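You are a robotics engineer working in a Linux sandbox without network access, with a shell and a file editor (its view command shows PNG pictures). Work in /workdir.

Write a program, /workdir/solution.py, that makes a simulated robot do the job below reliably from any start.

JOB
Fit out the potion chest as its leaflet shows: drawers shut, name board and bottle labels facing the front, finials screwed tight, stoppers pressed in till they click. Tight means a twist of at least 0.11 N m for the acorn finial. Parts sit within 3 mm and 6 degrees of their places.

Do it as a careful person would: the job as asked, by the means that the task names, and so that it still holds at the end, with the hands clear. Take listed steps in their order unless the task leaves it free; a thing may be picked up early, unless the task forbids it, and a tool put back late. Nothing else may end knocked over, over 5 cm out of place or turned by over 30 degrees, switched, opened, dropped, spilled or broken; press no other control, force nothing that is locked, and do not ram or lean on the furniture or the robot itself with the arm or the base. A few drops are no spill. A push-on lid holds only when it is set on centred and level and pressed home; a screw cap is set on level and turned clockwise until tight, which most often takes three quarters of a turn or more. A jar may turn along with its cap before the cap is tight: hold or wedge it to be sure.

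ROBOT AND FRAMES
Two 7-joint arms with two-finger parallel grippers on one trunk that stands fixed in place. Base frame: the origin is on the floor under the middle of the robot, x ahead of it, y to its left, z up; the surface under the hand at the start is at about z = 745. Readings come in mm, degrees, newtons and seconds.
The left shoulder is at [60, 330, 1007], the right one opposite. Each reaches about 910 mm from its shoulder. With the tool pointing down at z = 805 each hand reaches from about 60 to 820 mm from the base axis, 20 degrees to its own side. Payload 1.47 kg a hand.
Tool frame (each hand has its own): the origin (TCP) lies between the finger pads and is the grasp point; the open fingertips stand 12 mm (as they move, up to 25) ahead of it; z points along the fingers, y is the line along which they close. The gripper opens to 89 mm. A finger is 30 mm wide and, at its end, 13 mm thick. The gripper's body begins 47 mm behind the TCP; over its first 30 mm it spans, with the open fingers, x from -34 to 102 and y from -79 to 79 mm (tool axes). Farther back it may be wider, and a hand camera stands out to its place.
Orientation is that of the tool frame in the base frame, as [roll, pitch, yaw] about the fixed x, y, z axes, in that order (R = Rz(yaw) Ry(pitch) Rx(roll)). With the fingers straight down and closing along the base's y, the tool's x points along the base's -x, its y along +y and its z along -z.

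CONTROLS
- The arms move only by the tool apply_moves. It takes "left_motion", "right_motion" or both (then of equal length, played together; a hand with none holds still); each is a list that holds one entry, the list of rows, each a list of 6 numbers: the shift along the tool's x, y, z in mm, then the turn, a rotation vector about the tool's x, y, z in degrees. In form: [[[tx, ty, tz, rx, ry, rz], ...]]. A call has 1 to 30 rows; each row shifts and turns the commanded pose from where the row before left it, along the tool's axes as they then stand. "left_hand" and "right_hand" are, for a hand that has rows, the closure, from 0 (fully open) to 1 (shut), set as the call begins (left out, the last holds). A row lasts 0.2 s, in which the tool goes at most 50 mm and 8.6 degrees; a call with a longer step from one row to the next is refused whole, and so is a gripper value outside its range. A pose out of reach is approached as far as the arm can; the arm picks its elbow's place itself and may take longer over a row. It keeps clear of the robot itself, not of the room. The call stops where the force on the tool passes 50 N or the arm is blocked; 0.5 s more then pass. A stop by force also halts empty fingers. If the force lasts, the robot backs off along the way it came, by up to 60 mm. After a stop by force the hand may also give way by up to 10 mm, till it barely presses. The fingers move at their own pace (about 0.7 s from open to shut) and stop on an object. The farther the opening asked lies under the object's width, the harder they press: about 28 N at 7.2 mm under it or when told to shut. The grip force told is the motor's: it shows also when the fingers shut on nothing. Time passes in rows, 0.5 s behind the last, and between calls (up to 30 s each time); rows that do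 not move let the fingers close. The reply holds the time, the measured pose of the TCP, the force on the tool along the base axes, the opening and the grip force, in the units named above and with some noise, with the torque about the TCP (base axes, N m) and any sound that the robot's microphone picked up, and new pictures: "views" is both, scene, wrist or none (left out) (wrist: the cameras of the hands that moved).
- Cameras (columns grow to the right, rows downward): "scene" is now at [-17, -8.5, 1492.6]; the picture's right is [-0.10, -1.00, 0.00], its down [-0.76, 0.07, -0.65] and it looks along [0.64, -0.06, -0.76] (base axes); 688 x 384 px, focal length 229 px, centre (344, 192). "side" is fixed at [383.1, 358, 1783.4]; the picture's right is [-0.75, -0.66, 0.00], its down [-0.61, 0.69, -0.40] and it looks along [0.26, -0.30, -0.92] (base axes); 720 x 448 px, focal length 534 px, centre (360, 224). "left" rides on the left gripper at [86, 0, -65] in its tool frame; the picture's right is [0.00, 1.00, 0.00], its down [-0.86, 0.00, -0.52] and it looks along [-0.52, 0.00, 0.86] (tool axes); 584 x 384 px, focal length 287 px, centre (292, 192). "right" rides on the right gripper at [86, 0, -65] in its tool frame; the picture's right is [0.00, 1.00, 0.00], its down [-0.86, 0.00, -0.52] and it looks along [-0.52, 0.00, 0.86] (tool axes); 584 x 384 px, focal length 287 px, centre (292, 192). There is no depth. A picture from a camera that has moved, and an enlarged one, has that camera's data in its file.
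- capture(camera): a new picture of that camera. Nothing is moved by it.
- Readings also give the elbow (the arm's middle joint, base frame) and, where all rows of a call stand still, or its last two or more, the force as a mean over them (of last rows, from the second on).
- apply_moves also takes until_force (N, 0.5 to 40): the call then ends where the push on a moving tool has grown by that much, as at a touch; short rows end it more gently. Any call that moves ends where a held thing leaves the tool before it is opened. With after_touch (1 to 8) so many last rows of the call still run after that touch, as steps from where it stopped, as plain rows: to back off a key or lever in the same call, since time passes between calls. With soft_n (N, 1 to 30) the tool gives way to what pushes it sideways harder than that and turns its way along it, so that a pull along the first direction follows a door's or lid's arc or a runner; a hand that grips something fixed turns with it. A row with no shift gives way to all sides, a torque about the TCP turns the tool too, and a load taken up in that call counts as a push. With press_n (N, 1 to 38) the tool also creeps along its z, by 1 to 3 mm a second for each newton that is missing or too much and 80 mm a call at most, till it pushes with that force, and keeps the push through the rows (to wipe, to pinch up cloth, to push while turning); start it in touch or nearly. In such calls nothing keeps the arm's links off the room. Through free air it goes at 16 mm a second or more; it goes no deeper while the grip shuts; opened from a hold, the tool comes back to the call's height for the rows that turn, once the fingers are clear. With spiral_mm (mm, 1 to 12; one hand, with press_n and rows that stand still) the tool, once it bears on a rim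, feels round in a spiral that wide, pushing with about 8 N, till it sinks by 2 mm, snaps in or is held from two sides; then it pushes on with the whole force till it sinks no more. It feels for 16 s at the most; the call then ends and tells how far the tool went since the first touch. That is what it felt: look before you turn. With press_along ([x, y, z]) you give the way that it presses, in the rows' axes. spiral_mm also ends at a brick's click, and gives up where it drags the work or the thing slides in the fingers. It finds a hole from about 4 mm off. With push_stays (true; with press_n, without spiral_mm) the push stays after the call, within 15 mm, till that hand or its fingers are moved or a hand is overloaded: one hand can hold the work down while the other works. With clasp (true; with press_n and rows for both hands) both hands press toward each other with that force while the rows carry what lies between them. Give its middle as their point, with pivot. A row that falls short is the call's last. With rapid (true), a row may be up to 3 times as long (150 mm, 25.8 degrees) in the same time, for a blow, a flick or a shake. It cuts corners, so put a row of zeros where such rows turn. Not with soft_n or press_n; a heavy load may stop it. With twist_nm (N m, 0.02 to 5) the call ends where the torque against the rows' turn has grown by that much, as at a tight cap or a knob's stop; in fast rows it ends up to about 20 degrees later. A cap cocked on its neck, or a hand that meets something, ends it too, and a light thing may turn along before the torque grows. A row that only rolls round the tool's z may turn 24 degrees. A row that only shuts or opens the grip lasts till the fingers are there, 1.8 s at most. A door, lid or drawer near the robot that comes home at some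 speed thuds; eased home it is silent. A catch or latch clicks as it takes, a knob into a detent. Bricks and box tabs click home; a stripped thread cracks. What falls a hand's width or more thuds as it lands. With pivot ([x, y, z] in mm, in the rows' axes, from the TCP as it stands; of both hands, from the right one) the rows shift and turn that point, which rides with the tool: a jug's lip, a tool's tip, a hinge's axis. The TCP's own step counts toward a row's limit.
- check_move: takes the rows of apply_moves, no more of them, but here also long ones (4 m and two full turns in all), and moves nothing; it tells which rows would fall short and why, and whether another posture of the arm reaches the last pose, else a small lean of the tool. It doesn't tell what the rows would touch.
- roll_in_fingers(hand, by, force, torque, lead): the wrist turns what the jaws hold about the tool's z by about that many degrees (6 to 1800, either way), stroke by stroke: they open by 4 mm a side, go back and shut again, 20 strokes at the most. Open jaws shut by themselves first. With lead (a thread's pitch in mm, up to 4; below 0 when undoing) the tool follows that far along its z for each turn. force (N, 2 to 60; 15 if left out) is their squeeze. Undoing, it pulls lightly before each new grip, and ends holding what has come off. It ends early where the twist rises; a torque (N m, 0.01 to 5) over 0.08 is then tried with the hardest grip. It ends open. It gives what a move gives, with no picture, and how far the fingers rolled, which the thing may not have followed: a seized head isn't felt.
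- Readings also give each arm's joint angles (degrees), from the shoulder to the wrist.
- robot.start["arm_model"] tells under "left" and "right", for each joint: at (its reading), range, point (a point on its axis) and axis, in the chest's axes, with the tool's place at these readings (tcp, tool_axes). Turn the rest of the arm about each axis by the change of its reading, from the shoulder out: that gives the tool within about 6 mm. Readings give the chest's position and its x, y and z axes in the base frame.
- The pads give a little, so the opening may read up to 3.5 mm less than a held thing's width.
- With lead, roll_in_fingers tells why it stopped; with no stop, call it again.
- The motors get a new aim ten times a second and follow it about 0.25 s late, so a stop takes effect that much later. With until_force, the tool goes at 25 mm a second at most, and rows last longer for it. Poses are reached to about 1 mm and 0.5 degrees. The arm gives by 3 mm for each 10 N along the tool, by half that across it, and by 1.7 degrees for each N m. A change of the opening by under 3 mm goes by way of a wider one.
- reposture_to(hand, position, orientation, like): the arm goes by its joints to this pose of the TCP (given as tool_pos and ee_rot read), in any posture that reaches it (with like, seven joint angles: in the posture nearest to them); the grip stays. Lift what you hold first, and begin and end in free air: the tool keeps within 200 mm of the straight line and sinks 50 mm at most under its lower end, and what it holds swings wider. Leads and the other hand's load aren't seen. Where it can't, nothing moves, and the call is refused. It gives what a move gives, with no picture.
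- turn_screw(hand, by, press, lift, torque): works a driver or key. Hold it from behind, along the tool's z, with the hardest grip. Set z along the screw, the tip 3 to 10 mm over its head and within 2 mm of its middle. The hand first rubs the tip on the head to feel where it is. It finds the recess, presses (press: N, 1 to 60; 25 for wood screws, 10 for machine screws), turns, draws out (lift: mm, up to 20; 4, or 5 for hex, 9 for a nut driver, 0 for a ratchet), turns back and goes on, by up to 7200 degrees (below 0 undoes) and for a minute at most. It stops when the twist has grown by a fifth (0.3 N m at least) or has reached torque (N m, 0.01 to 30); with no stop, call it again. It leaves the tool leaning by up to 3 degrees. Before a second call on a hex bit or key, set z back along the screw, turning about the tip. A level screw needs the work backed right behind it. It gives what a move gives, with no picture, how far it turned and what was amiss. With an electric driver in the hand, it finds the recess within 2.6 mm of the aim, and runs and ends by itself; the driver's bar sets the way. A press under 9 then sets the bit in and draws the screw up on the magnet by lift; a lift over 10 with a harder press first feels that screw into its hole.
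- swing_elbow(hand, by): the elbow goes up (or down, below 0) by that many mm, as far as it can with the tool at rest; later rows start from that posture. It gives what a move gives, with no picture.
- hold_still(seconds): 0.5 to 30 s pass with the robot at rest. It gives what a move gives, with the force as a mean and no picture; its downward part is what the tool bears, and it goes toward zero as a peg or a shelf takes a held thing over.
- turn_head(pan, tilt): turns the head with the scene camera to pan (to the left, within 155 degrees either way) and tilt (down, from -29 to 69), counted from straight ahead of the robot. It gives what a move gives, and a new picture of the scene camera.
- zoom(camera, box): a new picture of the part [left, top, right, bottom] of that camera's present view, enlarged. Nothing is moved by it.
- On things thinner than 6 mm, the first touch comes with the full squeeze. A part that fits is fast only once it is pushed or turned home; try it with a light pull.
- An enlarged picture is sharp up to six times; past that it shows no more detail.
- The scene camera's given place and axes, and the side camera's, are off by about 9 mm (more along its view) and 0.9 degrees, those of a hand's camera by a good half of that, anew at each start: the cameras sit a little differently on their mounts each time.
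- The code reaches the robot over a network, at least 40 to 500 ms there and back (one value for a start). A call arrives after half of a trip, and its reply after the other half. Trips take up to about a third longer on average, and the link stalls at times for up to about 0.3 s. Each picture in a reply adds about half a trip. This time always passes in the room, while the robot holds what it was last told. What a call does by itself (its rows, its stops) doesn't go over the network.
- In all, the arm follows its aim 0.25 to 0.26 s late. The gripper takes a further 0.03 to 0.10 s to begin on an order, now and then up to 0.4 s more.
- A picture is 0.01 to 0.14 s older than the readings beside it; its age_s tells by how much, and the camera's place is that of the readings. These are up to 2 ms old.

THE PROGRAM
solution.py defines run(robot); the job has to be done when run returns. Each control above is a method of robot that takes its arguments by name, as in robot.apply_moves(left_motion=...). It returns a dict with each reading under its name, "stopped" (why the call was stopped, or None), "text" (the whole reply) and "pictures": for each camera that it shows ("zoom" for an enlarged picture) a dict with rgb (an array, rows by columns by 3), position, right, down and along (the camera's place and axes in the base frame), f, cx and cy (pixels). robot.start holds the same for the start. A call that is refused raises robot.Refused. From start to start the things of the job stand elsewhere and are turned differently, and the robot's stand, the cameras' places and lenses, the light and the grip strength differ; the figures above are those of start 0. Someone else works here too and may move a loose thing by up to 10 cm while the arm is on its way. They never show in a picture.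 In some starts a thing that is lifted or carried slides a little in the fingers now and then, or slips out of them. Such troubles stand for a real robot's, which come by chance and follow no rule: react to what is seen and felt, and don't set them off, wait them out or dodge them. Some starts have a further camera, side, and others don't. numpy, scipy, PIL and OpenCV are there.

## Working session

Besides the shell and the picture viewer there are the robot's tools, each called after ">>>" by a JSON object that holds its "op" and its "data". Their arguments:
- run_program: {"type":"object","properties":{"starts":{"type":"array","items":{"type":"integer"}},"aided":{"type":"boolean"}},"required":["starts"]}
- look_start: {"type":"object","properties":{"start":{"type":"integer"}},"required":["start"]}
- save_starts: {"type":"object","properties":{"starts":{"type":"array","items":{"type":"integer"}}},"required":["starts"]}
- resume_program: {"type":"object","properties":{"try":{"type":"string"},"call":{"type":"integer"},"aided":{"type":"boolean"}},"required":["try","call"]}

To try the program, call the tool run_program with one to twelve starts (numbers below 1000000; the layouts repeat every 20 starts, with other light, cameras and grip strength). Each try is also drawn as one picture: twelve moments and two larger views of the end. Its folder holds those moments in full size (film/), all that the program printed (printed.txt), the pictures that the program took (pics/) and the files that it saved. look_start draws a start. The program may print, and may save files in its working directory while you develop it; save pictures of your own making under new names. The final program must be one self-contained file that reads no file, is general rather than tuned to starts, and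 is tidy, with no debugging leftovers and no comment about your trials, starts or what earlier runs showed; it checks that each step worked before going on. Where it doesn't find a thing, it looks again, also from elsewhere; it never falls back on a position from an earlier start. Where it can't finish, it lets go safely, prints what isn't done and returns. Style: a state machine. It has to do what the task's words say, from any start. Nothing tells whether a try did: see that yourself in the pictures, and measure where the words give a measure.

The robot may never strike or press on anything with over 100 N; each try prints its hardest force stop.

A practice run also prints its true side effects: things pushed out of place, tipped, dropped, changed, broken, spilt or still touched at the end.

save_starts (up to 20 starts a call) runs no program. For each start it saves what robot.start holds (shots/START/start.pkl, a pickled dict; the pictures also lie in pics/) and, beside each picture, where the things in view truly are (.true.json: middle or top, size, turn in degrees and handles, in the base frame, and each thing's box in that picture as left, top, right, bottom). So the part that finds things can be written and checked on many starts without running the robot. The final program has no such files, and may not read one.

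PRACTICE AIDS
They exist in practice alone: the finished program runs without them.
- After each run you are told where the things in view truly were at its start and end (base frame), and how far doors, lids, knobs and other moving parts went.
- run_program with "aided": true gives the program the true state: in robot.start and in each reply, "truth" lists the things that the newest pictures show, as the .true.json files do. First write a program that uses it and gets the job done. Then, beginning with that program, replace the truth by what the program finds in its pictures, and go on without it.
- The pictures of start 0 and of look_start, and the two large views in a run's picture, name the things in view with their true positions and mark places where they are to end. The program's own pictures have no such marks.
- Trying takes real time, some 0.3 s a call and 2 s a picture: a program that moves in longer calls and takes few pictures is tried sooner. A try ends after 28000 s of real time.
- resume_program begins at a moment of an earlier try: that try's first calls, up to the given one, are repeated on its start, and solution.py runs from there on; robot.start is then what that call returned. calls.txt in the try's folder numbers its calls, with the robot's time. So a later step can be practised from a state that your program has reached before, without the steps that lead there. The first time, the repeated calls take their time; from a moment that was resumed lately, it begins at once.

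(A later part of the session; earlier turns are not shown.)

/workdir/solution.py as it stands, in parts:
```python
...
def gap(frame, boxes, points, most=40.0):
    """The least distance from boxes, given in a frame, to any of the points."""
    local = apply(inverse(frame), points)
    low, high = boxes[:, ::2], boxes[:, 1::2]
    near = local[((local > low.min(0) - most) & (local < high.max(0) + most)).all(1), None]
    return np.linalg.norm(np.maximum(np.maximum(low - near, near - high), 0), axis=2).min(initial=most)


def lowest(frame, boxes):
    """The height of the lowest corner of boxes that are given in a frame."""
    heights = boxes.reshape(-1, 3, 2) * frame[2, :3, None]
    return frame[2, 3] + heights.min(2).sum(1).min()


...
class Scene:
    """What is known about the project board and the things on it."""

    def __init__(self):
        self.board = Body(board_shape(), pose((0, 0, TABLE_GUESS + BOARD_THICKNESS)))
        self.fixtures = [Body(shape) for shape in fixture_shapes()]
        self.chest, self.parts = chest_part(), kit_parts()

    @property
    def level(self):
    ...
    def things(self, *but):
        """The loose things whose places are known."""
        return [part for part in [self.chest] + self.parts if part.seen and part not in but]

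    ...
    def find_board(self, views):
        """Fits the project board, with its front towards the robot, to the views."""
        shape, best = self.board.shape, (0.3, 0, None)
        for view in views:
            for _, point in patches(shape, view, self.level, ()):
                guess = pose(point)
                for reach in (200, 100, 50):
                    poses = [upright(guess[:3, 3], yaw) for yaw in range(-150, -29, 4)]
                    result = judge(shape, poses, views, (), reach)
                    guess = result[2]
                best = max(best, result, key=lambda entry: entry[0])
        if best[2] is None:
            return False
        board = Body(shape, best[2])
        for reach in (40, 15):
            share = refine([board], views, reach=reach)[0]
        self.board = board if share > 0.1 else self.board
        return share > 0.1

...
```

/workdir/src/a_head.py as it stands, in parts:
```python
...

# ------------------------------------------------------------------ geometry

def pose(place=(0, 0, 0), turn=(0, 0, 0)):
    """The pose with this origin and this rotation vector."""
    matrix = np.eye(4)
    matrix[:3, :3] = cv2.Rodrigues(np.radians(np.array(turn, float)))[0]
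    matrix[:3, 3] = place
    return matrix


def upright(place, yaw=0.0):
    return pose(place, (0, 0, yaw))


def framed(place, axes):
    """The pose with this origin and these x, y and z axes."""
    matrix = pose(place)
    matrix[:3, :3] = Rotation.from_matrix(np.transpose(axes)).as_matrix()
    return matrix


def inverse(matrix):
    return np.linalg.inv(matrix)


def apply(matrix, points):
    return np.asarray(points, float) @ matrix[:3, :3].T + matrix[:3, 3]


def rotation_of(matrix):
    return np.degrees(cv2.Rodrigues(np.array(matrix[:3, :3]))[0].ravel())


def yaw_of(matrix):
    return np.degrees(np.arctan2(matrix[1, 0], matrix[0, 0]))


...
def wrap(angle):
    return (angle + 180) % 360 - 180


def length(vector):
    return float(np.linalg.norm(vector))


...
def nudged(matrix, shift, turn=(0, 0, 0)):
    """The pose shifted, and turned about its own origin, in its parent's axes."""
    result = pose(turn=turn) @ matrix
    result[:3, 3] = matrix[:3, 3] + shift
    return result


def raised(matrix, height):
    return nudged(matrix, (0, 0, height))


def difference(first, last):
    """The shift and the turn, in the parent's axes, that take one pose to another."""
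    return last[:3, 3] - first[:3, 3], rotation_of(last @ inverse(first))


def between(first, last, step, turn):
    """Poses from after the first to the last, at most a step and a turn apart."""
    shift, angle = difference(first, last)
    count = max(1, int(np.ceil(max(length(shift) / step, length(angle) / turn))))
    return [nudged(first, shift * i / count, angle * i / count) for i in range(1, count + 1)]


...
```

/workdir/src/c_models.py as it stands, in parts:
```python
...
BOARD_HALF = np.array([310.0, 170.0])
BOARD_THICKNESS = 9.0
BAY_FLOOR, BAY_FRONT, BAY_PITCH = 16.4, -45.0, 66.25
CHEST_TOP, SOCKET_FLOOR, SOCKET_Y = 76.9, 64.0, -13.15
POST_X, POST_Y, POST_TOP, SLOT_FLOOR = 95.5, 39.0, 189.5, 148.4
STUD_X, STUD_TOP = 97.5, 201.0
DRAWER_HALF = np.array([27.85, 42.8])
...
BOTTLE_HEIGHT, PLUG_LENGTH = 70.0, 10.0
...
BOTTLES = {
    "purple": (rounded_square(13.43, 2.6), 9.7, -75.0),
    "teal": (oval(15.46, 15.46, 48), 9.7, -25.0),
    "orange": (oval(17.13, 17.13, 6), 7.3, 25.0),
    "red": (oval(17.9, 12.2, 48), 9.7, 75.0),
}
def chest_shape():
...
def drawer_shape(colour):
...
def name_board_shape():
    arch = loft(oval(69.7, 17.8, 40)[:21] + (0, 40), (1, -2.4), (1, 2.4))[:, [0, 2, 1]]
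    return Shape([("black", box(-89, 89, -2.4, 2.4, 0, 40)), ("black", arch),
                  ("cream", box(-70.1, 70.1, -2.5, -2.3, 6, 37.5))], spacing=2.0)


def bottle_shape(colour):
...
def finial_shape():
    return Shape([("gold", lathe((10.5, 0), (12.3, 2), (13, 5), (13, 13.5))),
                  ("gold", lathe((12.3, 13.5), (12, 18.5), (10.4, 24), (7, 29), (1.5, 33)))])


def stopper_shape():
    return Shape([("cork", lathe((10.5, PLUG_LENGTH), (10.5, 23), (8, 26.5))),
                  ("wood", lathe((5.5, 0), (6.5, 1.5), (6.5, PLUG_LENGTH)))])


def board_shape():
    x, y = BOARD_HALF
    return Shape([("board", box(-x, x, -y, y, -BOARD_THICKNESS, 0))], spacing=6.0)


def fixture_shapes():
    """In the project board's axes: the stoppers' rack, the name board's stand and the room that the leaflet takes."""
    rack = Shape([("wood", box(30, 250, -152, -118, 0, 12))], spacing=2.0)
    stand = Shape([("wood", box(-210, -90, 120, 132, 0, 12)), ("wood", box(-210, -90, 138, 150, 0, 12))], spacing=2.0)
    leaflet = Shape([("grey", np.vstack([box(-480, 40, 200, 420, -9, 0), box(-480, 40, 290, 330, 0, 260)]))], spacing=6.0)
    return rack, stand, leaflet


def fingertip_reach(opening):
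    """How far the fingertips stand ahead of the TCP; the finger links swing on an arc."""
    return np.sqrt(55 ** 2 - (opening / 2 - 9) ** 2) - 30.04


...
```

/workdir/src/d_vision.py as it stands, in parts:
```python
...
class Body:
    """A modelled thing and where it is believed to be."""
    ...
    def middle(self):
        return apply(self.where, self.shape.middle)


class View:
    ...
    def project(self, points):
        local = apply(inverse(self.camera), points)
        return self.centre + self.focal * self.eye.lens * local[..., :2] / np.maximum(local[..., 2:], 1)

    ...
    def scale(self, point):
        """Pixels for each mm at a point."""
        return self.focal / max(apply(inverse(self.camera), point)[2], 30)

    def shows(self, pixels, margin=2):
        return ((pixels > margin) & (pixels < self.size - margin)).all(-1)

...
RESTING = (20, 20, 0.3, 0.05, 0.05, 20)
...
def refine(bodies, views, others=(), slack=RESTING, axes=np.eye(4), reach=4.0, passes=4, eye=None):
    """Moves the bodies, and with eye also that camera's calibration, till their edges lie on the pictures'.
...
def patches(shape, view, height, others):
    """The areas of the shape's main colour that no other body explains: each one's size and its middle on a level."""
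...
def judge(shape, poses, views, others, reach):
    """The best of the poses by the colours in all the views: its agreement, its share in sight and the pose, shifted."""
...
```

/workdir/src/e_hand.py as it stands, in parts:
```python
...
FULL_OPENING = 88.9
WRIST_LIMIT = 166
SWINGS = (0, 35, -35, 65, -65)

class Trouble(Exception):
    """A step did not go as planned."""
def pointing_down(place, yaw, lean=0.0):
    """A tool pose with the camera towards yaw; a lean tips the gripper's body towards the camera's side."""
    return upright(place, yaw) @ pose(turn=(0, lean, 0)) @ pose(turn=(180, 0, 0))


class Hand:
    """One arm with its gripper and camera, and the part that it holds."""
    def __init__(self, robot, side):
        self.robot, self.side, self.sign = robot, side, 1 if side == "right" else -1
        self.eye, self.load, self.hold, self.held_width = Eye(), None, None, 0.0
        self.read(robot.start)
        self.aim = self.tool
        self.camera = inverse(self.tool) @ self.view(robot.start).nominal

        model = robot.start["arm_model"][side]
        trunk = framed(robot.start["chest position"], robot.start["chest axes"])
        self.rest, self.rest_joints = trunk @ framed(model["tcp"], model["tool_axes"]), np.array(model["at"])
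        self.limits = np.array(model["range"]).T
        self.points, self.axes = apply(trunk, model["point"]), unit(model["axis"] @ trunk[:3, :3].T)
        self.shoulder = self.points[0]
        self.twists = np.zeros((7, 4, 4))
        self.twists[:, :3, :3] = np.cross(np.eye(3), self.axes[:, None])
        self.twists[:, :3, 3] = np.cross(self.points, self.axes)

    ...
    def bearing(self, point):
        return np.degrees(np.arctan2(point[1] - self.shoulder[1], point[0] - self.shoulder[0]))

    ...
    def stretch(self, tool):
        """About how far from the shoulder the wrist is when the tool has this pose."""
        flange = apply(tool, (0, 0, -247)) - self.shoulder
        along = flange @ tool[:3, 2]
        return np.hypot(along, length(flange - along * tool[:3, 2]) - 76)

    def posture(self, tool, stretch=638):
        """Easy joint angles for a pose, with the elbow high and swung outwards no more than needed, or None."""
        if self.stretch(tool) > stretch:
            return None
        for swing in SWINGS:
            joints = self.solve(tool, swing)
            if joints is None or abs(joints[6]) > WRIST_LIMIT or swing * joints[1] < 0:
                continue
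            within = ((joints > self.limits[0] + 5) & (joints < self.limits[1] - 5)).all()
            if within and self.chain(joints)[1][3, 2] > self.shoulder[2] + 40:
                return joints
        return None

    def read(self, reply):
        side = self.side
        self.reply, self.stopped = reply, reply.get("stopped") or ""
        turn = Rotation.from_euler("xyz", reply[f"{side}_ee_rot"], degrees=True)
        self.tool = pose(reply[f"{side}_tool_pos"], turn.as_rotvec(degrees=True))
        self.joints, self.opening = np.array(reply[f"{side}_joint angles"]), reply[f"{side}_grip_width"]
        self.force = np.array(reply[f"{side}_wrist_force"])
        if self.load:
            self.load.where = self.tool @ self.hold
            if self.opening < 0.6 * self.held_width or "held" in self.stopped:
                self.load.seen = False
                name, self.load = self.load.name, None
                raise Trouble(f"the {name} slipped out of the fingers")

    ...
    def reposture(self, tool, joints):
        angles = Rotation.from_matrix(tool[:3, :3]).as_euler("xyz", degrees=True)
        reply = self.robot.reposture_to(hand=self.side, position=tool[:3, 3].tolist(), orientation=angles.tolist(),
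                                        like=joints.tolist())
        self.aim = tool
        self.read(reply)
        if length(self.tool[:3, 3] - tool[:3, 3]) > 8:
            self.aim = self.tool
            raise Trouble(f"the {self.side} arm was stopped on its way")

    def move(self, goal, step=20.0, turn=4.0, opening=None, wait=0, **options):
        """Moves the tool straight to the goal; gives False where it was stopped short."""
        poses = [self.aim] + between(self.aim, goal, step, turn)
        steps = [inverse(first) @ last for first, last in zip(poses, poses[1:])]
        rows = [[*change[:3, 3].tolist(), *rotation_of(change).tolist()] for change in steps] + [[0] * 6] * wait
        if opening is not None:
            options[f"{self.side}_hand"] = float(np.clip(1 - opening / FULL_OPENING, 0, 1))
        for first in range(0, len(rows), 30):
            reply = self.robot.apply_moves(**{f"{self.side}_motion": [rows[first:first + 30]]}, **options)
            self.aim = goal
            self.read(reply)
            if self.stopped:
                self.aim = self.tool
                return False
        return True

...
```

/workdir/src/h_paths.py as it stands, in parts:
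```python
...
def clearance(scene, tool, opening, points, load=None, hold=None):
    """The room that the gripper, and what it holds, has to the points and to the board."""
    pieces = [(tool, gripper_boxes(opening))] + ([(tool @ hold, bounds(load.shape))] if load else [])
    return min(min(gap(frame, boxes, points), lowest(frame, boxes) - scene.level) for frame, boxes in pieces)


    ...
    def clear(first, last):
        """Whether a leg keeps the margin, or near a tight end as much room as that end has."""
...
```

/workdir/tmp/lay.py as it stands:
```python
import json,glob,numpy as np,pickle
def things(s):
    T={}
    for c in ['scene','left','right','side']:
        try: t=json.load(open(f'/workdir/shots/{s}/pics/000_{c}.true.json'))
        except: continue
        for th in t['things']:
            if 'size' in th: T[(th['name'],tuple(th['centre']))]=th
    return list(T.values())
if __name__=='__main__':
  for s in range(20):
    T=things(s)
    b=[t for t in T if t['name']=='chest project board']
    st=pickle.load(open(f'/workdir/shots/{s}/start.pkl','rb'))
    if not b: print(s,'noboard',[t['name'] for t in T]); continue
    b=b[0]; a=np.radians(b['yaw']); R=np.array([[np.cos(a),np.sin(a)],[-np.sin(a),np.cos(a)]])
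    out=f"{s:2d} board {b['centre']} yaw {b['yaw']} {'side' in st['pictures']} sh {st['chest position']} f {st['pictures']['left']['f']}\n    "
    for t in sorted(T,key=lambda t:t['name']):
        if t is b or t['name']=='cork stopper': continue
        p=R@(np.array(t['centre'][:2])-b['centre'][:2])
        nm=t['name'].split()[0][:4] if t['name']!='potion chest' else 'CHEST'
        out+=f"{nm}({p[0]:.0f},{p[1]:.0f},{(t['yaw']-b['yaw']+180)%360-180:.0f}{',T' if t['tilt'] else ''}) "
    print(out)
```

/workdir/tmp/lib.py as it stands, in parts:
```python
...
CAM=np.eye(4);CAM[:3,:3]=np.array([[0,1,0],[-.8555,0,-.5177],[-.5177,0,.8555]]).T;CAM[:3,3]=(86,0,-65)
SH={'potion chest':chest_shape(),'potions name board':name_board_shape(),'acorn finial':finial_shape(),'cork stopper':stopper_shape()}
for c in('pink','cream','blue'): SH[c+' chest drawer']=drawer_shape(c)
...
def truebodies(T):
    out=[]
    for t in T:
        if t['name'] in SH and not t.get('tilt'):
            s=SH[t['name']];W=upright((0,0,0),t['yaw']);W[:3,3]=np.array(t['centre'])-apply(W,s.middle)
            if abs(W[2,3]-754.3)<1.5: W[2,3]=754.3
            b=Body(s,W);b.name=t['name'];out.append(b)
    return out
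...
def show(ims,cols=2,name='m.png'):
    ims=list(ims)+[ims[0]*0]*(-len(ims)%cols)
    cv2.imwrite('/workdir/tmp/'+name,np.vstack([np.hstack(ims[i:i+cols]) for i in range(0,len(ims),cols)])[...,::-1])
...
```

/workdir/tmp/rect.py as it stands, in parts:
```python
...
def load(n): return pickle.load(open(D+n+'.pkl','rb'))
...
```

```bash
cd /workdir; cp -r src tmp/src_bak1; python - <<'E'
import re
p='src/c_models.py';s=open(p).read()
s=s.replace("BOARD_THICKNESS = 9.0\n","BOARD_THICKNESS, RACK_FLOOR = 9.0, 2.5\n")
open(p,'w').write(s)

p='src/a_head.py';s=open(p).read()
s=s.replace("# ------------------------------------------------------------------ geometry\n","# ------------------------------------------------------------------ geometry\n\nUP = np.array([0.0, 0.0, 1.0])\n\n")
s=s.replace('''def framed(place, axes):''','''def spun(matrix, angle):
    """The pose turned about its own z."""
    return matrix @ upright((0, 0, 0), angle)


def framed(place, axes):''')
s=s.replace("    return nudged(matrix, (0, 0, height))","    return nudged(matrix, height * UP)")
open(p,'w').write(s)

p='src/e_hand.py';s=open(p).read()
a=s.index("    def move(self, goal")
s=s[:a]+'''    def follow(self, poses, opening=None, wait=0, **options):
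        """Moves the tool through the poses; gives False where it was stopped short."""
        steps = [inverse(first) @ last for first, last in zip([self.aim] + poses, poses)]
        rows = [[*change[:3, 3].tolist(), *rotation_of(change).tolist()] for change in steps] + [[0] * 6] * wait
        if opening is not None:
            options[f"{self.side}_hand"] = float(np.clip(1 - opening / FULL_OPENING, 0, 1))
        for first in range(0, len(rows), 30):
            self.read(self.robot.apply_moves(**{f"{self.side}_motion": [rows[first:first + 30]]}, **options),
                      poses[-1])
            if self.stopped:
                return False
        return True

    def move(self, goal, step=15.0, **options):
        return self.follow(between(self.aim, goal, step, 4), **options)

    def shift(self, offset, **options):
        return self.move(nudged(self.aim, offset), **options)

    def settle(self, goal, tolerance=0.3):
        """Brings the tool to the goal more exactly than one move does, by correcting what its readings show."""
        shift, turn = difference(self.tool, goal)
        for attempt in range(14):
            if np.abs(shift).max() < tolerance + 0.03 * attempt and length(turn) < 0.6 + 0.05 * attempt:
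                return
            share = 1.0 if length(shift) > 2 else 0.6
            self.move(nudged(self.aim, share * shift, share * turn), step=5)
            shift, turn = difference(self.tool, goal)
        if length(shift) > 3:
            raise Trouble(f"the {self.side} hand does not get to its place")

    def open(self, opening):
        self.load = None
        self.move(self.aim, opening=opening, wait=3)

    def shut(self):
        self.move(self.aim, opening=0, wait=4)

    def take(self, body):
        self.load, self.hold, self.held_width = body, inverse(self.tool) @ body.where, self.opening

    def roll(self, angle, **options):
        self.load = None
        self.read(self.robot.roll_in_fingers(hand=self.side, by=angle, **options))

    def heard(self, *sounds):
        return any(sound in line for line in self.reply["text"].splitlines() if "heard" in line for sound in sounds)
'''
s=s.replace('''    def read(self, reply):
        side = self.side
''','''    def read(self, reply, aim=None):
        """Takes over a reply's readings; aim is the pose that the tool was sent to."""
        side = self.side
''')
s=s.replace('''        self.force = np.array(reply[f"{side}_wrist_force"])
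''','''        self.force = np.array(reply[f"{side}_wrist_force"])
        self.aim = self.tool if aim is None or self.stopped else aim
''')
s=s.replace("        self.aim = self.tool\n        self.camera","        self.camera")
s=s.replace('''        reply = self.robot.reposture_to(hand=self.side, position=tool[:3, 3].tolist(), orientation=angles.tolist(),
                                        like=joints.tolist())
        self.aim = tool
        self.read(reply)
        if length(self.tool[:3, 3] - tool[:3, 3]) > 8:
            self.aim = self.tool
            raise''','''        self.read(self.robot.reposture_to(hand=self.side, position=tool[:3, 3].tolist(), orientation=angles.tolist(),
                                          like=joints.tolist()), tool)
        if length(self.tool[:3, 3] - tool[:3, 3]) > 8:
            raise''')
s=s.replace('''    def posture(self, tool, stretch=638):
        """Easy joint angles for a pose, with the elbow high and swung outwards no more than needed, or None."""
        if self.stretch(tool) > stretch:''','''    def reaches(self, tool):
        """A quick and cautious guess at whether there is a posture for a pose."""
        wrist = wrap(self.bearing(tool[:3, 3]) - yaw_of(tool))
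        return 260 < self.stretch(tool) < FULL_STRETCH - 10 and abs(wrist) < WRIST_LIMIT - 4

    def posture(self, tool):
        """Easy joint angles for a pose, with the elbow high and swung outwards no more than needed, or None."""
        if self.stretch(tool) > FULL_STRETCH:''')
s=s.replace("WRIST_LIMIT = 166\n","FULL_STRETCH, WRIST_LIMIT = 638, 166\n")
open(p,'w').write(s)
E
cat > src/f_parts.py <<'E'


# --------------------------------------------------------------------- parts

class Kind(Enum):
    CHEST = auto()
    DRAWER = auto()
    NAME_BOARD = auto()
    FINIAL = auto()
    BOTTLE = auto()
    STOPPER = auto()


@dataclass(eq=False)
class Grasp:
    """A way to hold a part: the tool's pose in the part's axes, and the width between the pads."""
    tool: np.ndarray
    width: float


@dataclass(eq=False, kw_only=True)
class Part(Body):
    """A loose thing and its part in the job."""
    name: str
    kind: Kind
    grasps: list                    # the best first
    period: int = 360               # its outline, without label or knob, repeats after this turn
    seat: np.ndarray = None         # its place, in the chest's axes
    way: tuple = (0, 0, 1)          # the direction from the seat out of the chest
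    entry: float = 0.0              # how far out along the way it first meets the chest
    short: float = 0.0              # how far out along the way the hand that brings it stops
    host: Body = None               # the part that it sits in
    seen: bool = False
    in_chest: np.ndarray = None     # its pose in the chest's axes, while the chest bears it
    done: bool = False
    tries: int = 0

    @property
    def round(self):
        return self.kind in (Kind.FINIAL, Kind.STOPPER)

    def spins(self, where):
        """The poses that cannot be told from this one."""
        return [spun(where, angle) for angle in (range(0, 360, 30) if self.round else [0])]

    def out(self, seat, distance):
        """The pose at a distance out from a seat, along the part's way."""
        return seat @ pose(distance * np.array(self.way))

    def lookout(self, seat):
        """The pose at which the part waits, with the chest in its hand's view, before it goes in."""
        return raised(self.out(seat, self.entry + 10), 85 if self.kind is Kind.DRAWER else 15)


def pinches(point, width, bite, yaws, leans=(0,)):
    """Grasps of a point of a part, with the fingertips reaching past it by bite."""
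    back = pose((0, 0, bite - fingertip_reach(width)))
    return [Grasp(pointing_down(point, yaw, lean) @ back, width) for lean in leans for yaw in yaws]


def chest_part():
    grasps = [grasp for yaws, width in (((0, 180), 17.9), ((-90, 90), 21.0)) for x in (POST_X, -POST_X)
              for grasp in pinches((x, POST_Y, 146), width, 10, yaws)]
    return Part(chest_shape(), name="chest", kind=Kind.CHEST, grasps=grasps)


def kit_parts():
    """The parts in the order in which the leaflet fits them."""
    drawers = [Part(drawer_shape(colour), name=f"{colour} drawer", kind=Kind.DRAWER, period=180,
                    grasps=pinches((0, -30, 25), 55.7, 10.5, [-90]),
                    seat=pose((bay * BAY_PITCH, BAY_FRONT + DRAWER_HALF[1], BAY_FLOOR)),
                    way=(0, -1, 0), entry=2 * DRAWER_HALF[1], short=36)
               for bay, colour in enumerate(("pink", "cream", "blue"), -1)]
    name_board = Part(name_board_shape(), name="name board", kind=Kind.NAME_BOARD, period=180,
                      grasps=[grasp for lean in (0, 15, -15) for x, z in ((0, 43), (30, 41), (-30, 41), (50, 38), (-50, 38))
                              for grasp in pinches((x, 0, z), 4.9, 10, (0, 180), [lean])],
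                      seat=pose((0, POST_Y, SLOT_FLOOR)), entry=POST_TOP - SLOT_FLOOR)
    finials = [Part(finial_shape(), name=f"{name} finial", kind=Kind.FINIAL, grasps=pinches((0, 0, 11), 25.5, 4.5, [-90]),
                    seat=pose((x, POST_Y, POST_TOP)), entry=STUD_TOP - POST_TOP, short=7)
               for name, x in (("left", -STUD_X), ("right", STUD_X))]
    bottles = [Part(bottle_shape(colour), name=f"{colour} bottle", kind=Kind.BOTTLE, period=period,
                    grasps=pinches((0, 0, 66), 19.6, 10, (-90, -80, -100, -70, -110), (0, 12)),
                    seat=pose((x, SOCKET_Y, SOCKET_FLOOR)), entry=CHEST_TOP - SOCKET_FLOOR)
               for (colour, (_, _, x)), period in zip(BOTTLES.items(), (90, 15, 60, 180))]
    stoppers = [Part(stopper_shape(), name=f"{bottle.name}'s stopper", kind=Kind.STOPPER, host=bottle,
                     grasps=pinches((0, 0, 18), 21, 5, [-90]),
                     seat=raised(bottle.seat, BOTTLE_HEIGHT - PLUG_LENGTH), entry=PLUG_LENGTH)
                for bottle in bottles]
    return drawers + [name_board] + finials + bottles + stoppers
E
cat > src/g_scene.py <<'E'


# --------------------------------------------------------------------- scene

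TABLE_GUESS = 745.0
LIKELY, SURE = 0.8, 1.1


def gap(frame, boxes, points, most=40.0):
    """The least distance from boxes, given in a frame, to any of the points."""
    local = apply(inverse(frame), points)
    low, high = boxes[:, ::2], boxes[:, 1::2]
    near = local[((local > low.min(0) - most) & (local < high.max(0) + most)).all(1), None]
    return np.linalg.norm(np.maximum(np.maximum(low - near, near - high), 0), axis=2).min(initial=most)


def lowest(frame, boxes):
    """The height of the lowest corner of boxes that are given in a frame."""
    heights = boxes.reshape(-1, 3, 2) * frame[2, :3, None]
    return frame[2, 3] + heights.min(2).sum(1).min()


def bounds(shape):
    return np.c_[shape.low, shape.high].reshape(1, 6)


class Scene:
    """What is known about the project board and the things on it."""

    def __init__(self):
        self.board = Body(board_shape(), pose((0, 0, TABLE_GUESS + BOARD_THICKNESS)))
        self.rack, self.stand, self.leaflet = fixture_shapes()
        self.chest, self.parts = chest_part(), kit_parts()

    @property
    def level(self):
        return self.board.where[2, 3]

    def things(self, *but):
        """The loose things whose places are known."""
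        return [part for part in [self.chest] + self.parts if part.seen and part not in but]

    def missing(self):
        return [part for part in [self.chest] + self.parts if not part.seen]

    def fittings(self):
        """The parts that the chest bears."""
        return [part for part in self.parts if part.in_chest is not None]

    def around(self, part):
        """The bodies that may hide a part."""
        riders = self.fittings() if not self.chest.seen else []
        return self.things(part, *riders) + [Body(shape, self.board.where) for shape in (self.rack, self.stand)]

    def obstacles(self, *but):
        clouds = [apply(self.board.where, shape.cloud) for shape in (self.rack, self.stand, self.leaflet)]
        return np.vstack(clouds + [apply(part.where, part.shape.cloud) for part in self.things(*but)])

    def on_board(self, point, margin=0.0):
        return (np.abs(apply(inverse(self.board.where), point)[:2]) < BOARD_HALF + margin).all()

    def resting(self, part, where):
        """The pose lowered or raised till the part lies on the board, or a stopper in its rack."""
        racked = part.kind is Kind.STOPPER and gap(self.board.where, bounds(self.rack), where[None, :3, 3]) < 8
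        return raised(where, self.level + RACK_FLOOR * racked - apply(where, part.shape.corners)[:, 2].min())

    def place(self, part, where):
        """Notes where a thing is; what the chest bears goes along with the chest."""
        part.where, part.seen = where, True
        if part.in_chest is not None:
            part.in_chest = inverse(self.chest.where) @ where
        if part is self.chest:
            for fitting in self.fittings():
                fitting.where = where @ fitting.in_chest

    def set_level(self, level):
        for body in [self.board] + self.things():
            body.where = raised(body.where, level - self.level) if body is not self.board else body.where
        self.board.where = raised(self.board.where, level - self.level)

    def find_board(self, views):
        """Fits the project board, with its front towards the robot, to the views."""
        shape, best = self.board.shape, (0.3, 0, None)
        for view in views:
            for _, point in patches(shape, view, self.level, ()):
                guess = pose(point)
                for reach in (200, 100, 50):
                    poses = [upright(guess[:3, 3], yaw) for yaw in range(-150, -29, 4)]
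                    result = judge(shape, poses, views, (), reach)
                    guess = result[2]
                best = max(best, result, key=lambda entry: entry[0])
        if best[2] is None:
            return False
        board = Body(shape, raised(best[2], self.level - best[2][2, 3]))
        for reach in (40, 15):
            share = refine([board], views, reach=reach)[0]
        self.board = board if share > 0.1 else self.board
        return share > 0.1

    def fit(self, part, where, views, reach, slack=RESTING, axes=np.eye(4), turns=True):
        """From a rough pose of a part: how well the pose that is fitted to the views agrees with them, and that pose."""
        body, others = Body(part.shape, where), self.around(part)
        views = [view for view in views if view.shows(view.project(body.middle), -part.shape.radius / 2)]
        if not views:
            return 0.0, where
        refine([body], views, others, slack, axes, reach, passes=3)
        angles = range(0, 360, part.period) if turns else [0]
        agreement, _, body.where = judge(part.shape, [spun(body.where, angle) for angle in angles], views, others, 0)
        return agreement + refine([body], views, others, slack, axes, reach=2.5, passes=3)[0], body.where

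    def find(self, part, views):
        """Seeks a part, anywhere on or beside the board, in the views; gives the best score and its pose."""
        others, shape = self.around(part), part.shape
        leads = [(abs(np.log(size / 1.2)) - np.log(view.scale(point)), point, view) for view in views
                 for size, point in patches(shape, view, self.level + shape.middle[2], others) if self.on_board(point, 60)]
        yaws = [0] if part.round else range(0, 360 if part.kind is Kind.NAME_BOARD else part.period, 12)
        best, tried = (0.0, None), []
        for _, point, view in sorted(leads, key=lambda lead: lead[0]):
            if best[0] > SURE or len(tried) == 8:
                break
            if sum(length(point - earlier) < 0.7 * shape.radius for earlier in tried) > 1:
                continue
            tried.append(point)
            for reach in (0.8, 0.2):
                poses = [self.resting(part, upright(point, yaw) @ pose(-shape.middle)) for yaw in yaws]
                agreement, _, where = judge(shape, poses, [view], others, reach * shape.radius)
                point = apply(where, shape.middle)
            if agreement > 0.15 and all(length(point - other.middle) > 15 for other in self.things(part)):
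                best = max(best, self.fit(part, where, views, 2 + shape.radius / 8), key=lambda entry: entry[0])
        return best

    def in_sight(self, part, view):
        """How well a part's colours agree with a view where it is believed to be, and the share of it in sight."""
        return judge(part.shape, [part.where], [view], self.around(part), 6)[:2]

    def update(self, part, views, reach=5.0):
        """Corrects the pose of a thing that lies on the board, or seeks it anew; gives whether it is in the views."""
        best = self.fit(part, self.resting(part, part.where), views, reach) if part.seen else (0.0, None)
        if best[0] < SURE:
            part.seen = False
            best = max(best, self.find(part, views), key=lambda entry: entry[0])
        if best[0] > LIKELY:
            self.place(part, self.resting(part, best[1]))
        return part.seen

    def calibrate(self, eye, views):
        """Finds how a camera sits on its hand from views of the things from all sides."""
        for reach in (18, 6, 2):
            things = [part for part in self.things() if part.kind is not Kind.STOPPER]
            refine(things, views, reach=reach, eye=eye, passes=5 if reach > 10 else 3)
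            if reach == 6:
                for board_reach in (20, 6):
                    refine([self.board], views, self.things(), reach=board_reach)
                for part in [self.chest] + self.parts:
                    if not part.seen or max(self.in_sight(part, view)[1] for view in views) > 0.8:
                        self.update(part, views)
E
cat > src/i_plans.py <<'E'


# --------------------------------------------------------------------- plans

HOVER = 70.0
SPARE_OPENING, RELEASE_OPENING = 20.0, 8.0


@dataclass
class Plan:
    """Which hand takes a thing and by which grasp, and where it brings it."""
    hand: Hand
    grasp: Grasp
    start: np.ndarray
    seat: np.ndarray = None         # in the chest's axes
    spot: np.ndarray = None         # instead of the seat, a pose on the board


def effort(scene, hand, stops, opening, points):
    """What it costs a hand to go straight from each tool pose to the next; infinite where it cannot."""
    wrists = []
    for tool in stops:
        joints = hand.posture(tool)
        if joints is None:
            return np.inf
        wrists.append(joints[6])
    passed = [tool for first, last in zip(stops, stops[1:]) for tool in between(first, last, 15, 5)]
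    room = min(clearance(scene, tool, opening, points) for tool in stops[:1] + passed)
    if room < 1 or np.ptp(wrists) > 60:
        return np.inf
    return max(8 - room, 0) / 4 + np.abs(wrists).max() / 400 + max(hand.stretch(stops[0]) - 560, 0) / 150


def taking(scene, hand, grasp, where, points):
    """The effort of taking a thing from a pose, or of setting it down there."""
    tool = where @ grasp.tool
    return effort(scene, hand, [raised(tool, HOVER), tool], grasp.width + SPARE_OPENING, points)


def seating(scene, hand, grasp, part, seat, points):
    """The effort of bringing a part to its seat."""
    seat = scene.chest.where @ seat
    stops = [part.lookout(seat), part.out(seat, part.entry + 4), part.out(seat, part.short)]
    return effort(scene, hand, [stop @ grasp.tool for stop in stops], grasp.width + RELEASE_OPENING, points)


def easiest(poses, cost):
    """The lowest cost among the poses, and its pose."""
    return min(((cost(where), where) for where in poses), key=lambda entry: entry[0])


def free_spots(scene, near, room, *but):
    """Points on the board with this much room all round, the nearest first."""
    points = scene.obstacles(*but)[::3, :2]
    grid = apply(scene.board.where, [(u, v, 0) for u, v in product(range(-260, 261, 20), range(-120, 121, 20))])
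    return [spot for spot in sorted(grid, key=lambda spot: length(spot[:2] - near[:2]))
            if np.linalg.norm(points - spot[:2], axis=1).min() > room]


def plan_part(scene, hands, part):
    """The easiest way to bring a part to its seat, or else to a spot from which it can be brought there."""
    points = scene.obstacles(part)
    holder = next((hand for hand in hands if hand.load is part), None)
    if holder:
        starters = [(0.0, holder, Grasp(inverse(holder.hold), holder.held_width), part.where)]
    else:
        starters = [(rank / 20 + cost, hand, grasp, where) for hand in hands for rank, grasp in enumerate(part.grasps)
                    for cost, where in [easiest(part.spins(part.where), lambda at: taking(scene, hand, grasp, at, points))]
                    if cost < np.inf]

    def seat_by(hand, grasp):
        return easiest(part.spins(part.seat), lambda seat: seating(scene, hand, grasp, part, seat, points))

    direct = [(first + second, Plan(hand, grasp, where, seat=seat)) for first, hand, grasp, where in starters
              for second, seat in [seat_by(hand, grasp)] if second < np.inf]
    if direct:
        return min(direct, key=lambda entry: entry[0])[1]

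    finishers = [(hand, grasp) for grasp in part.grasps for hand in hands if seat_by(hand, grasp)[0] < np.inf][:4]
    starters = sorted(starters, key=lambda entry: entry[0])[:4]
    for point in free_spots(scene, scene.chest.middle, length(part.shape.high[:2]) + 30, part):
        spots = [upright(point, yaw) for yaw in range(0, 360, 30)]
        for spot, (_, hand, grasp, where) in product(spots, starters):
            if hand.reaches(raised(spot @ grasp.tool, HOVER)) and any(
                    other.reaches(raised(spin @ next_grasp.tool, HOVER))
                    and taking(scene, other, next_grasp, spin, points) < 2
                    for other, next_grasp in finishers for spin in part.spins(spot)
            ) and taking(scene, hand, grasp, spot, points) < 2:
                return Plan(hand, grasp, where, spot=spot)
    return None


def chest_cost(scene, hands, where, takers):
    """How many parts would have to change hands with the chest at a pose; infinite where a seat is out of reach."""
    total = 0.0
    for part, ways in takers.items():
        seats = [where @ seat for seat in part.spins(part.seat)[::2]]
        able = [(hand, grasp) for hand, grasp in product(hands, part.grasps) if any(
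            hand.reaches(part.lookout(seat) @ grasp.tool) and hand.reaches(part.out(seat, part.short) @ grasp.tool)
            for seat in seats)]
        if not able:
            return np.inf
        if not any(way in ways for way in able):
            total += 4 if part.kind in (Kind.NAME_BOARD, Kind.STOPPER) else 1
    return total


def chest_has_room(scene, where, points, loose_points):
    """Whether the chest at a pose leaves room to take the loose parts and to bring in the drawers."""
    drawers = [part for part in scene.parts if part.kind is Kind.DRAWER and not part.done]
    return gap(where, bounds(scene.chest.shape), loose_points, 55) >= 55 and all(
        gap(part.out(where @ part.seat, part.entry + 6), bounds(part.shape), points) > 3 for part in drawers)


def drag_path(scene, goal):
    return [scene.chest.where] + between(scene.chest.where, goal, 6, 3)


def plan_drag(scene, hands, goal, points):
    """The hand and grasp that drag the chest farthest towards a pose, or None where its way is not clear."""
    path, outline = drag_path(scene, goal)[::-1][::3][::-1], bounds(scene.chest.shape)
    least = min(8, gap(scene.chest.where, outline, points) - 1)
    if any(gap(where, outline, points) < least for where in path):
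        return None
    fitted = np.vstack([points] + [apply(part.where, part.shape.cloud) for part in scene.fittings()])
    options = []
    for hand, (rank, grasp) in product(hands, enumerate(scene.chest.grasps)):
        cost, reached, wrist = taking(scene, hand, grasp, scene.chest.where, fitted), 0, None
        for where in path if cost < np.inf else []:
            joints = hand.posture(where @ grasp.tool)
            if joints is None or abs(joints[6] - (wrist or joints[6])) > 40 or taking(scene, hand, grasp, where, points) > 3:
                break
            reached, wrist = reached + 1, joints[6]
        if reached > 0.3 * len(path):
            options.append((cost + rank / 10 - reached, Plan(hand, grasp, scene.chest.where, spot=path[reached - 1])))
    return min(options, key=lambda entry: entry[0])[1] if options else None


def plan_chest(scene, hands):
    """A plan to drag the chest to where it is easier to fit out, or None where it had better stay."""
    chest, riders = scene.chest, scene.fittings()
    loose = [part for part in scene.things(chest, *riders)]
    points = scene.obstacles(chest, *riders)
    loose_points = np.vstack([apply(part.where, part.shape.cloud) for part in loose] + [np.zeros((1, 3))])
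    takers = {part: [(hand, grasp) for hand, grasp in product(hands, part.grasps) if any(
        hand.posture(raised(where @ grasp.tool, HOVER)) is not None for where in part.spins(part.where)[::3])]
        for part in loose}
    staying = chest_cost(scene, hands, chest.where, takers)
    if not chest_has_room(scene, chest.where, points, loose_points):
        staying += 3 if chest_has_room(scene, chest.where, points, np.zeros((1, 3))) else np.inf
    options = []
    for u, v, yaw in product(range(80, 221, 20), range(10, 111, 20), (0, 15, -15, 30, -30)) if staying > 2 else []:
        where = scene.board.where @ upright((u, v, 0), yaw)
        if chest_has_room(scene, where, points, loose_points):
            shift, turn = difference(chest.where, where)
            cost = chest_cost(scene, hands, where, takers) + 2 + length(shift) / 300 + length(turn) / 200 + abs(yaw) / 100
            options.append((cost, where))
    plans = (plan_drag(scene, hands, where, points) for cost, where in sorted(options, key=lambda entry: entry[0])[:30]
             if cost < staying)
    return next((plan for plan in plans if plan), None)
E
cat > tmp/tplan.py <<'E'
from lib import *
from lay import things
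def truescene(s):
    T=things(s);sc=Scene();b=[t for t in T if t['name']=='chest project board'][0]
    sc.board.where=upright((*b['centre'][:2],754.3),b['yaw']);B=truebodies(T)
    key=lambda p:{'chest':'potion chest','name board':'potions name board'}.get(p.name) or ('cork' if p.kind is Kind.STOPPER else 'finial' if p.kind is Kind.FINIAL else p.name.split()[0]+(' chest' if p.kind is Kind.DRAWER else ' potion'))
    for p in [sc.chest]+sc.parts:
        c=[x for x in B if key(p) in x.name]
        if c: B.remove(c[0]);sc.place(p,c[0].where)
        elif p.kind is Kind.STOPPER: sc.place(p,sc.board.where@pose((50+60*(sc.parts.index(p)-10),-135,2.5)))
        else: print('no',p.name)
    class R: start=pickle.load(open(f'/workdir/shots/{s}/start.pkl','rb'))
    return sc,[Hand(R,k) for k in('left','right')]
if __name__=='__main__':
  for s in map(int,sys.argv[1:]):
    sc,H=truescene(s);t=time.time();out=''
    def uv(W): L=inverse(sc.board.where)@W;return f'({L[0,3]:.0f},{L[1,3]:.0f},{yaw_of(L):.0f})'
    out+=f'{s} board {sc.board.where[:2,3]} chest {uv(sc.chest.where)} '
    for i in range(4):
        pl=plan_chest(sc,H)
        if not pl: break
        out+=f'drag {pl.hand.side[0]}{sc.chest.grasps.index(pl.grasp)}->{uv(pl.spot)} ';sc.place(sc.chest,pl.spot)
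    out+=f'{time.time()-t:.0f}s |'
    for p in sc.parts:
        for i in range(3):
            pl=plan_part(sc,H,p)
            if not pl: out+=f' {p.name} FAIL';break
            out+=f' {pl.hand.side[0]}{p.grasps.index(pl.grasp)}'
            if pl.seat is not None: break
            out+=uv(pl.spot)+'>';sc.place(p,pl.spot)
        p.in_chest=p.seat;p.done=True;sc.place(p,sc.chest.where@p.seat)
    print(out,f'{time.time()-t:.0f}s',flush=True)
E
cd tmp; export OMP_NUM_THREADS=1 OPENBLAS_NUM_THREADS=1; python tplan.py 0 1 2 3 4 5 6 7 8 9 > a.txt 2>&1 & python tplan.py 10 11 12 13 14 15 16 17 18 19 > b.txt 2>&1; wait; cat a.txt b.txt
```

```text
0 board [574.   2.] chest (141,101,0) 3s | r0 r0 r0 name board FAIL left finial FAIL right finial FAIL l5 r6 l0(140,-20,87)> r0 r5 r0 r0 r0 r0 15s
Traceback (most recent call last):
  File "/workdir/tmp/tplan.py", line 16, in <module>
    sc,H=truescene(s);t=time.time();out=''
         ~~~~~~~~~^^^
  File "/workdir/tmp/tplan.py", line 4, in truescene
    T=things(s);sc=Scene();b=[t for t in T if t['name']=='chest project board'][0]
                             ~~~~~~~~~~~~~~~~~~~~~~~~~~~~~~~~~~~~~~~~~~~~~~~~~~^^^
IndexError: list index out of range
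10 board [576.  51.] chest (139,103,-0) 3s | l0 r0 blue drawer FAIL l1(-180,-120,-118)> r16 left finial FAIL right finial FAIL l5 l5 l0(140,-20,92)> r0 r5 r0 r0 r0 r0 16s
Traceback (most recent call last):
  File "/workdir/tmp/tplan.py", line 16, in <module>
    sc,H=truescene(s);t=time.time();out=''
         ~~~~~~~~~^^^
  File "/workdir/tmp/tplan.py", line 4, in truescene
    T=things(s);sc=Scene();b=[t for t in T if t['name']=='chest project board'][0]
                             ~~~~~~~~~~~~~~~~~~~~~~~~~~~~~~~~~~~~~~~~~~~~~~~~~~^^^
IndexError: list index out of range
```

```bash
cd /workdir/tmp; export OMP_NUM_THREADS=1 OPENBLAS_NUM_THREADS=1; python - <<'E'
s=open('tplan.py').read()
s=s.replace("b=[t for t in T if t['name']=='chest project board'][0]\n    sc.board.where=upright((*b['centre'][:2],754.3),b['yaw'])","b=[t for t in T if t['name']=='potions name board'][0]\n    sc.board.where=upright((*b['centre'][:2],754.3),b['yaw'])@pose((150,-135,0))")
open('tplan.py','w').write(s)
E
cat > t9.py <<'E'
from tplan import *
sc,H=truescene(0);chest=sc.chest
loose=sc.things(chest);points=sc.obstacles(chest);lp=np.vstack([apply(p.where,p.shape.cloud) for p in loose])
takers = {part: [(hand, grasp) for hand, grasp in product(H, part.grasps) if any(
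        hand.posture(raised(where @ grasp.tool, HOVER)) is not None for where in part.spins(part.where)[::3])] for part in loose}
print({p.name:''.join(h.side[0] for h,g in w) for p,w in takers.items()})
for v in (10,30,50):
  for u in (80,120,160,200):
    for yaw in (0,-30,30):
        W=sc.board.where@upright((u,v,0),yaw)
        print(u,v,yaw,chest_has_room(sc,W,points,lp),[chest_cost(sc,H,W,{p:w}) for p,w in takers.items()])
W=sc.board.where@upright((140,30,0),0)
for p in sc.parts[3:6]:
    print([round(h.stretch(p.lookout(W@s)@p.grasps[0].tool)) for s in p.spins(p.seat) for h in H])
E
python t9.py
```

```text
{'pink drawer': 'lr', 'cream drawer': 'lr', 'blue drawer': 'lr', 'name board': 'llllllllllllllllllllllllllll', 'left finial': 'lr', 'right finial': 'l', 'purple bottle': 'llllllllllrrr', 'teal bottle': 'llllllllllrr', 'orange bottle': 'llllllllll', 'red bottle': 'llllllllllrrrrrrrrrr', "purple bottle's stopper": 'lr', "teal bottle's stopper": 'lr', "orange bottle's stopper": 'lr', "red bottle's stopper": 'lr'}
80 10 0 False [0.0, 0.0, 0.0, 0.0, 0.0, 1.0, 0.0, 0.0, 0.0, 0.0, 0.0, 0.0, 0.0, 0.0]
80 10 -30 False [0.0, 0.0, 0.0, 4.0, inf, 1.0, 0.0, 0.0, 0.0, 0.0, 0.0, 0.0, 0.0, 0.0]
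80 10 30 False [0.0, 0.0, inf, 0.0, 0.0, 1.0, 0.0, 0.0, 0.0, 0.0, 0.0, 0.0, 0.0, 0.0]
120 10 0 False [0.0, 0.0, 0.0, 0.0, 0.0, 1.0, 0.0, 0.0, 0.0, 0.0, 0.0, 0.0, 0.0, 0.0]
120 10 -30 False [0.0, 0.0, 0.0, 4.0, inf, 1.0, 0.0, 0.0, 0.0, 0.0, 0.0, 0.0, 0.0, 0.0]
120 10 30 False [0.0, 0.0, 0.0, 0.0, 0.0, 1.0, 0.0, 0.0, 1.0, 0.0, 0.0, 0.0, 0.0, 0.0]
160 10 0 False [0.0, 0.0, inf, 4.0, 0.0, 1.0, 0.0, 0.0, 1.0, 0.0, 0.0, 0.0, 0.0, 0.0]
160 10 -30 False [0.0, 0.0, 0.0, 4.0, inf, 1.0, 0.0, 0.0, 0.0, 0.0, 0.0, 0.0, 0.0, 0.0]
160 10 30 False [0.0, inf, 0.0, 0.0, 0.0, 1.0, 0.0, 0.0, 1.0, 0.0, 0.0, 0.0, 0.0, 0.0]
200 10 0 False [0.0, inf, inf, 4.0, 0.0, 1.0, 0.0, 0.0, 1.0, 0.0, 0.0, 0.0, 0.0, 0.0]
200 10 -30 False [0.0, 0.0, 0.0, 4.0, 0.0, 1.0, 0.0, 0.0, 1.0, 0.0, 0.0, 0.0, 0.0, 0.0]
200 10 30 False [0.0, 0.0, 0.0, 0.0, 0.0, 1.0, 0.0, 0.0, 1.0, 0.0, 0.0, 0.0, 0.0, 0.0]
80 30 0 False [0.0, 0.0, 0.0, 0.0, inf, 1.0, 0.0, 0.0, 0.0, 0.0, 0.0, 0.0, 0.0, 0.0]
80 30 -30 False [0.0, 0.0, 0.0, 4.0, inf, 1.0, 0.0, 0.0, 0.0, 0.0, 0.0, 0.0, 0.0, 0.0]
80 30 30 False [0.0, 0.0, inf, 0.0, 0.0, inf, 0.0, 0.0, 0.0, 0.0, 0.0, 0.0, 0.0, 0.0]
120 30 0 False [0.0, 0.0, inf, 4.0, inf, 1.0, 0.0, 0.0, 0.0, 0.0, 0.0, 0.0, 0.0, 0.0]
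120 30 -30 False [0.0, 0.0, 0.0, 4.0, inf, 1.0, 0.0, 0.0, 0.0, 0.0, 0.0, 0.0, 0.0, 0.0]
120 30 30 False [0.0, 0.0, 0.0, 0.0, 0.0, inf, 0.0, 0.0, 1.0, 0.0, 0.0, 0.0, 0.0, 0.0]
160 30 0 True [0.0, 0.0, inf, 4.0, 0.0, 1.0, 0.0, 0.0, 1.0, 0.0, 0.0, 0.0, 0.0, 0.0]
160 30 -30 False [0.0, 0.0, 0.0, 4.0, inf, 1.0, 0.0, 0.0, 0.0, 0.0, 0.0, 0.0, 0.0, 0.0]
160 30 30 False [0.0, inf, 0.0, 0.0, 0.0, 1.0, 0.0, 0.0, 1.0, 0.0, 0.0, 0.0, 0.0, 0.0]
200 30 0 True [0.0, inf, inf, 4.0, 0.0, 1.0, 0.0, 1.0, 1.0, 0.0, 0.0, 0.0, 0.0, 0.0]
200 30 -30 False [0.0, 0.0, 0.0, 4.0, inf, 1.0, 0.0, 0.0, 1.0, 0.0, 0.0, 0.0, 0.0, 0.0]
200 30 30 False [0.0, 0.0, 0.0, 4.0, 0.0, 1.0, 0.0, 0.0, 1.0, 0.0, 0.0, 0.0, 0.0, 0.0]
80 50 0 False [0.0, 0.0, 0.0, 4.0, inf, 1.0, 0.0, 0.0, 0.0, 0.0, 0.0, 0.0, 0.0, 0.0]
80 50 -30 False [0.0, 0.0, 0.0, 4.0, inf, 1.0, 0.0, 0.0, 0.0, 0.0, inf, 0.0, 0.0, 0.0]
80 50 30 False [0.0, 0.0, inf, 0.0, 0.0, inf, 0.0, 0.0, 1.0, 0.0, 0.0, 0.0, 0.0, 0.0]
120 50 0 False [0.0, 0.0, inf, 4.0, inf, 1.0, 0.0, 0.0, 0.0, 0.0, 0.0, 0.0, 0.0, 0.0]
120 50 -30 False [0.0, 0.0, 0.0, 4.0, inf, 1.0, 0.0, 0.0, 0.0, 0.0, 0.0, 0.0, 0.0, 0.0]
120 50 30 False [0.0, inf, 0.0, 0.0, 0.0, inf, 0.0, 0.0, 1.0, 0.0, 0.0, 0.0, 0.0, 0.0]
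160 50 0 True [0.0, inf, inf, 4.0, inf, 1.0, 0.0, 0.0, 1.0, 0.0, 0.0, 0.0, 0.0, 0.0]
160 50 -30 False [0.0, 0.0, 0.0, 4.0, inf, 1.0, 0.0, 0.0, 1.0, 0.0, 0.0, 0.0, 0.0, 0.0]
160 50 30 True [0.0, 0.0, 0.0, 0.0, 0.0, inf, 0.0, 0.0, 1.0, 0.0, 0.0, 0.0, 0.0, 0.0]
200 50 0 True [0.0, inf, inf, 4.0, inf, 1.0, 0.0, 1.0, 1.0, 0.0, 0.0, 0.0, 0.0, 0.0]
200 50 -30 True [0.0, 0.0, 0.0, 4.0, inf, 1.0, 0.0, 0.0, 1.0, 0.0, 0.0, 0.0, 0.0, 0.0]
200 50 30 True [inf, 0.0, 0.0, 4.0, 0.0, inf, 0.0, 0.0, 1.0, 0.0, 0.0, 0.0, 0.0, 0.0]
[726, 607]
[665, 630, 665, 630, 665, 630, 665, 630, 665, 630, 665, 630, 665, 630, 665, 630, 665, 630, 665, 630, 665, 630, 665, 630]
[785, 584, 785, 584, 785, 584, 785, 584, 785, 584, 785, 584, 785, 584, 785, 584, 785, 584, 785, 584, 785, 584, 785, 584]
```

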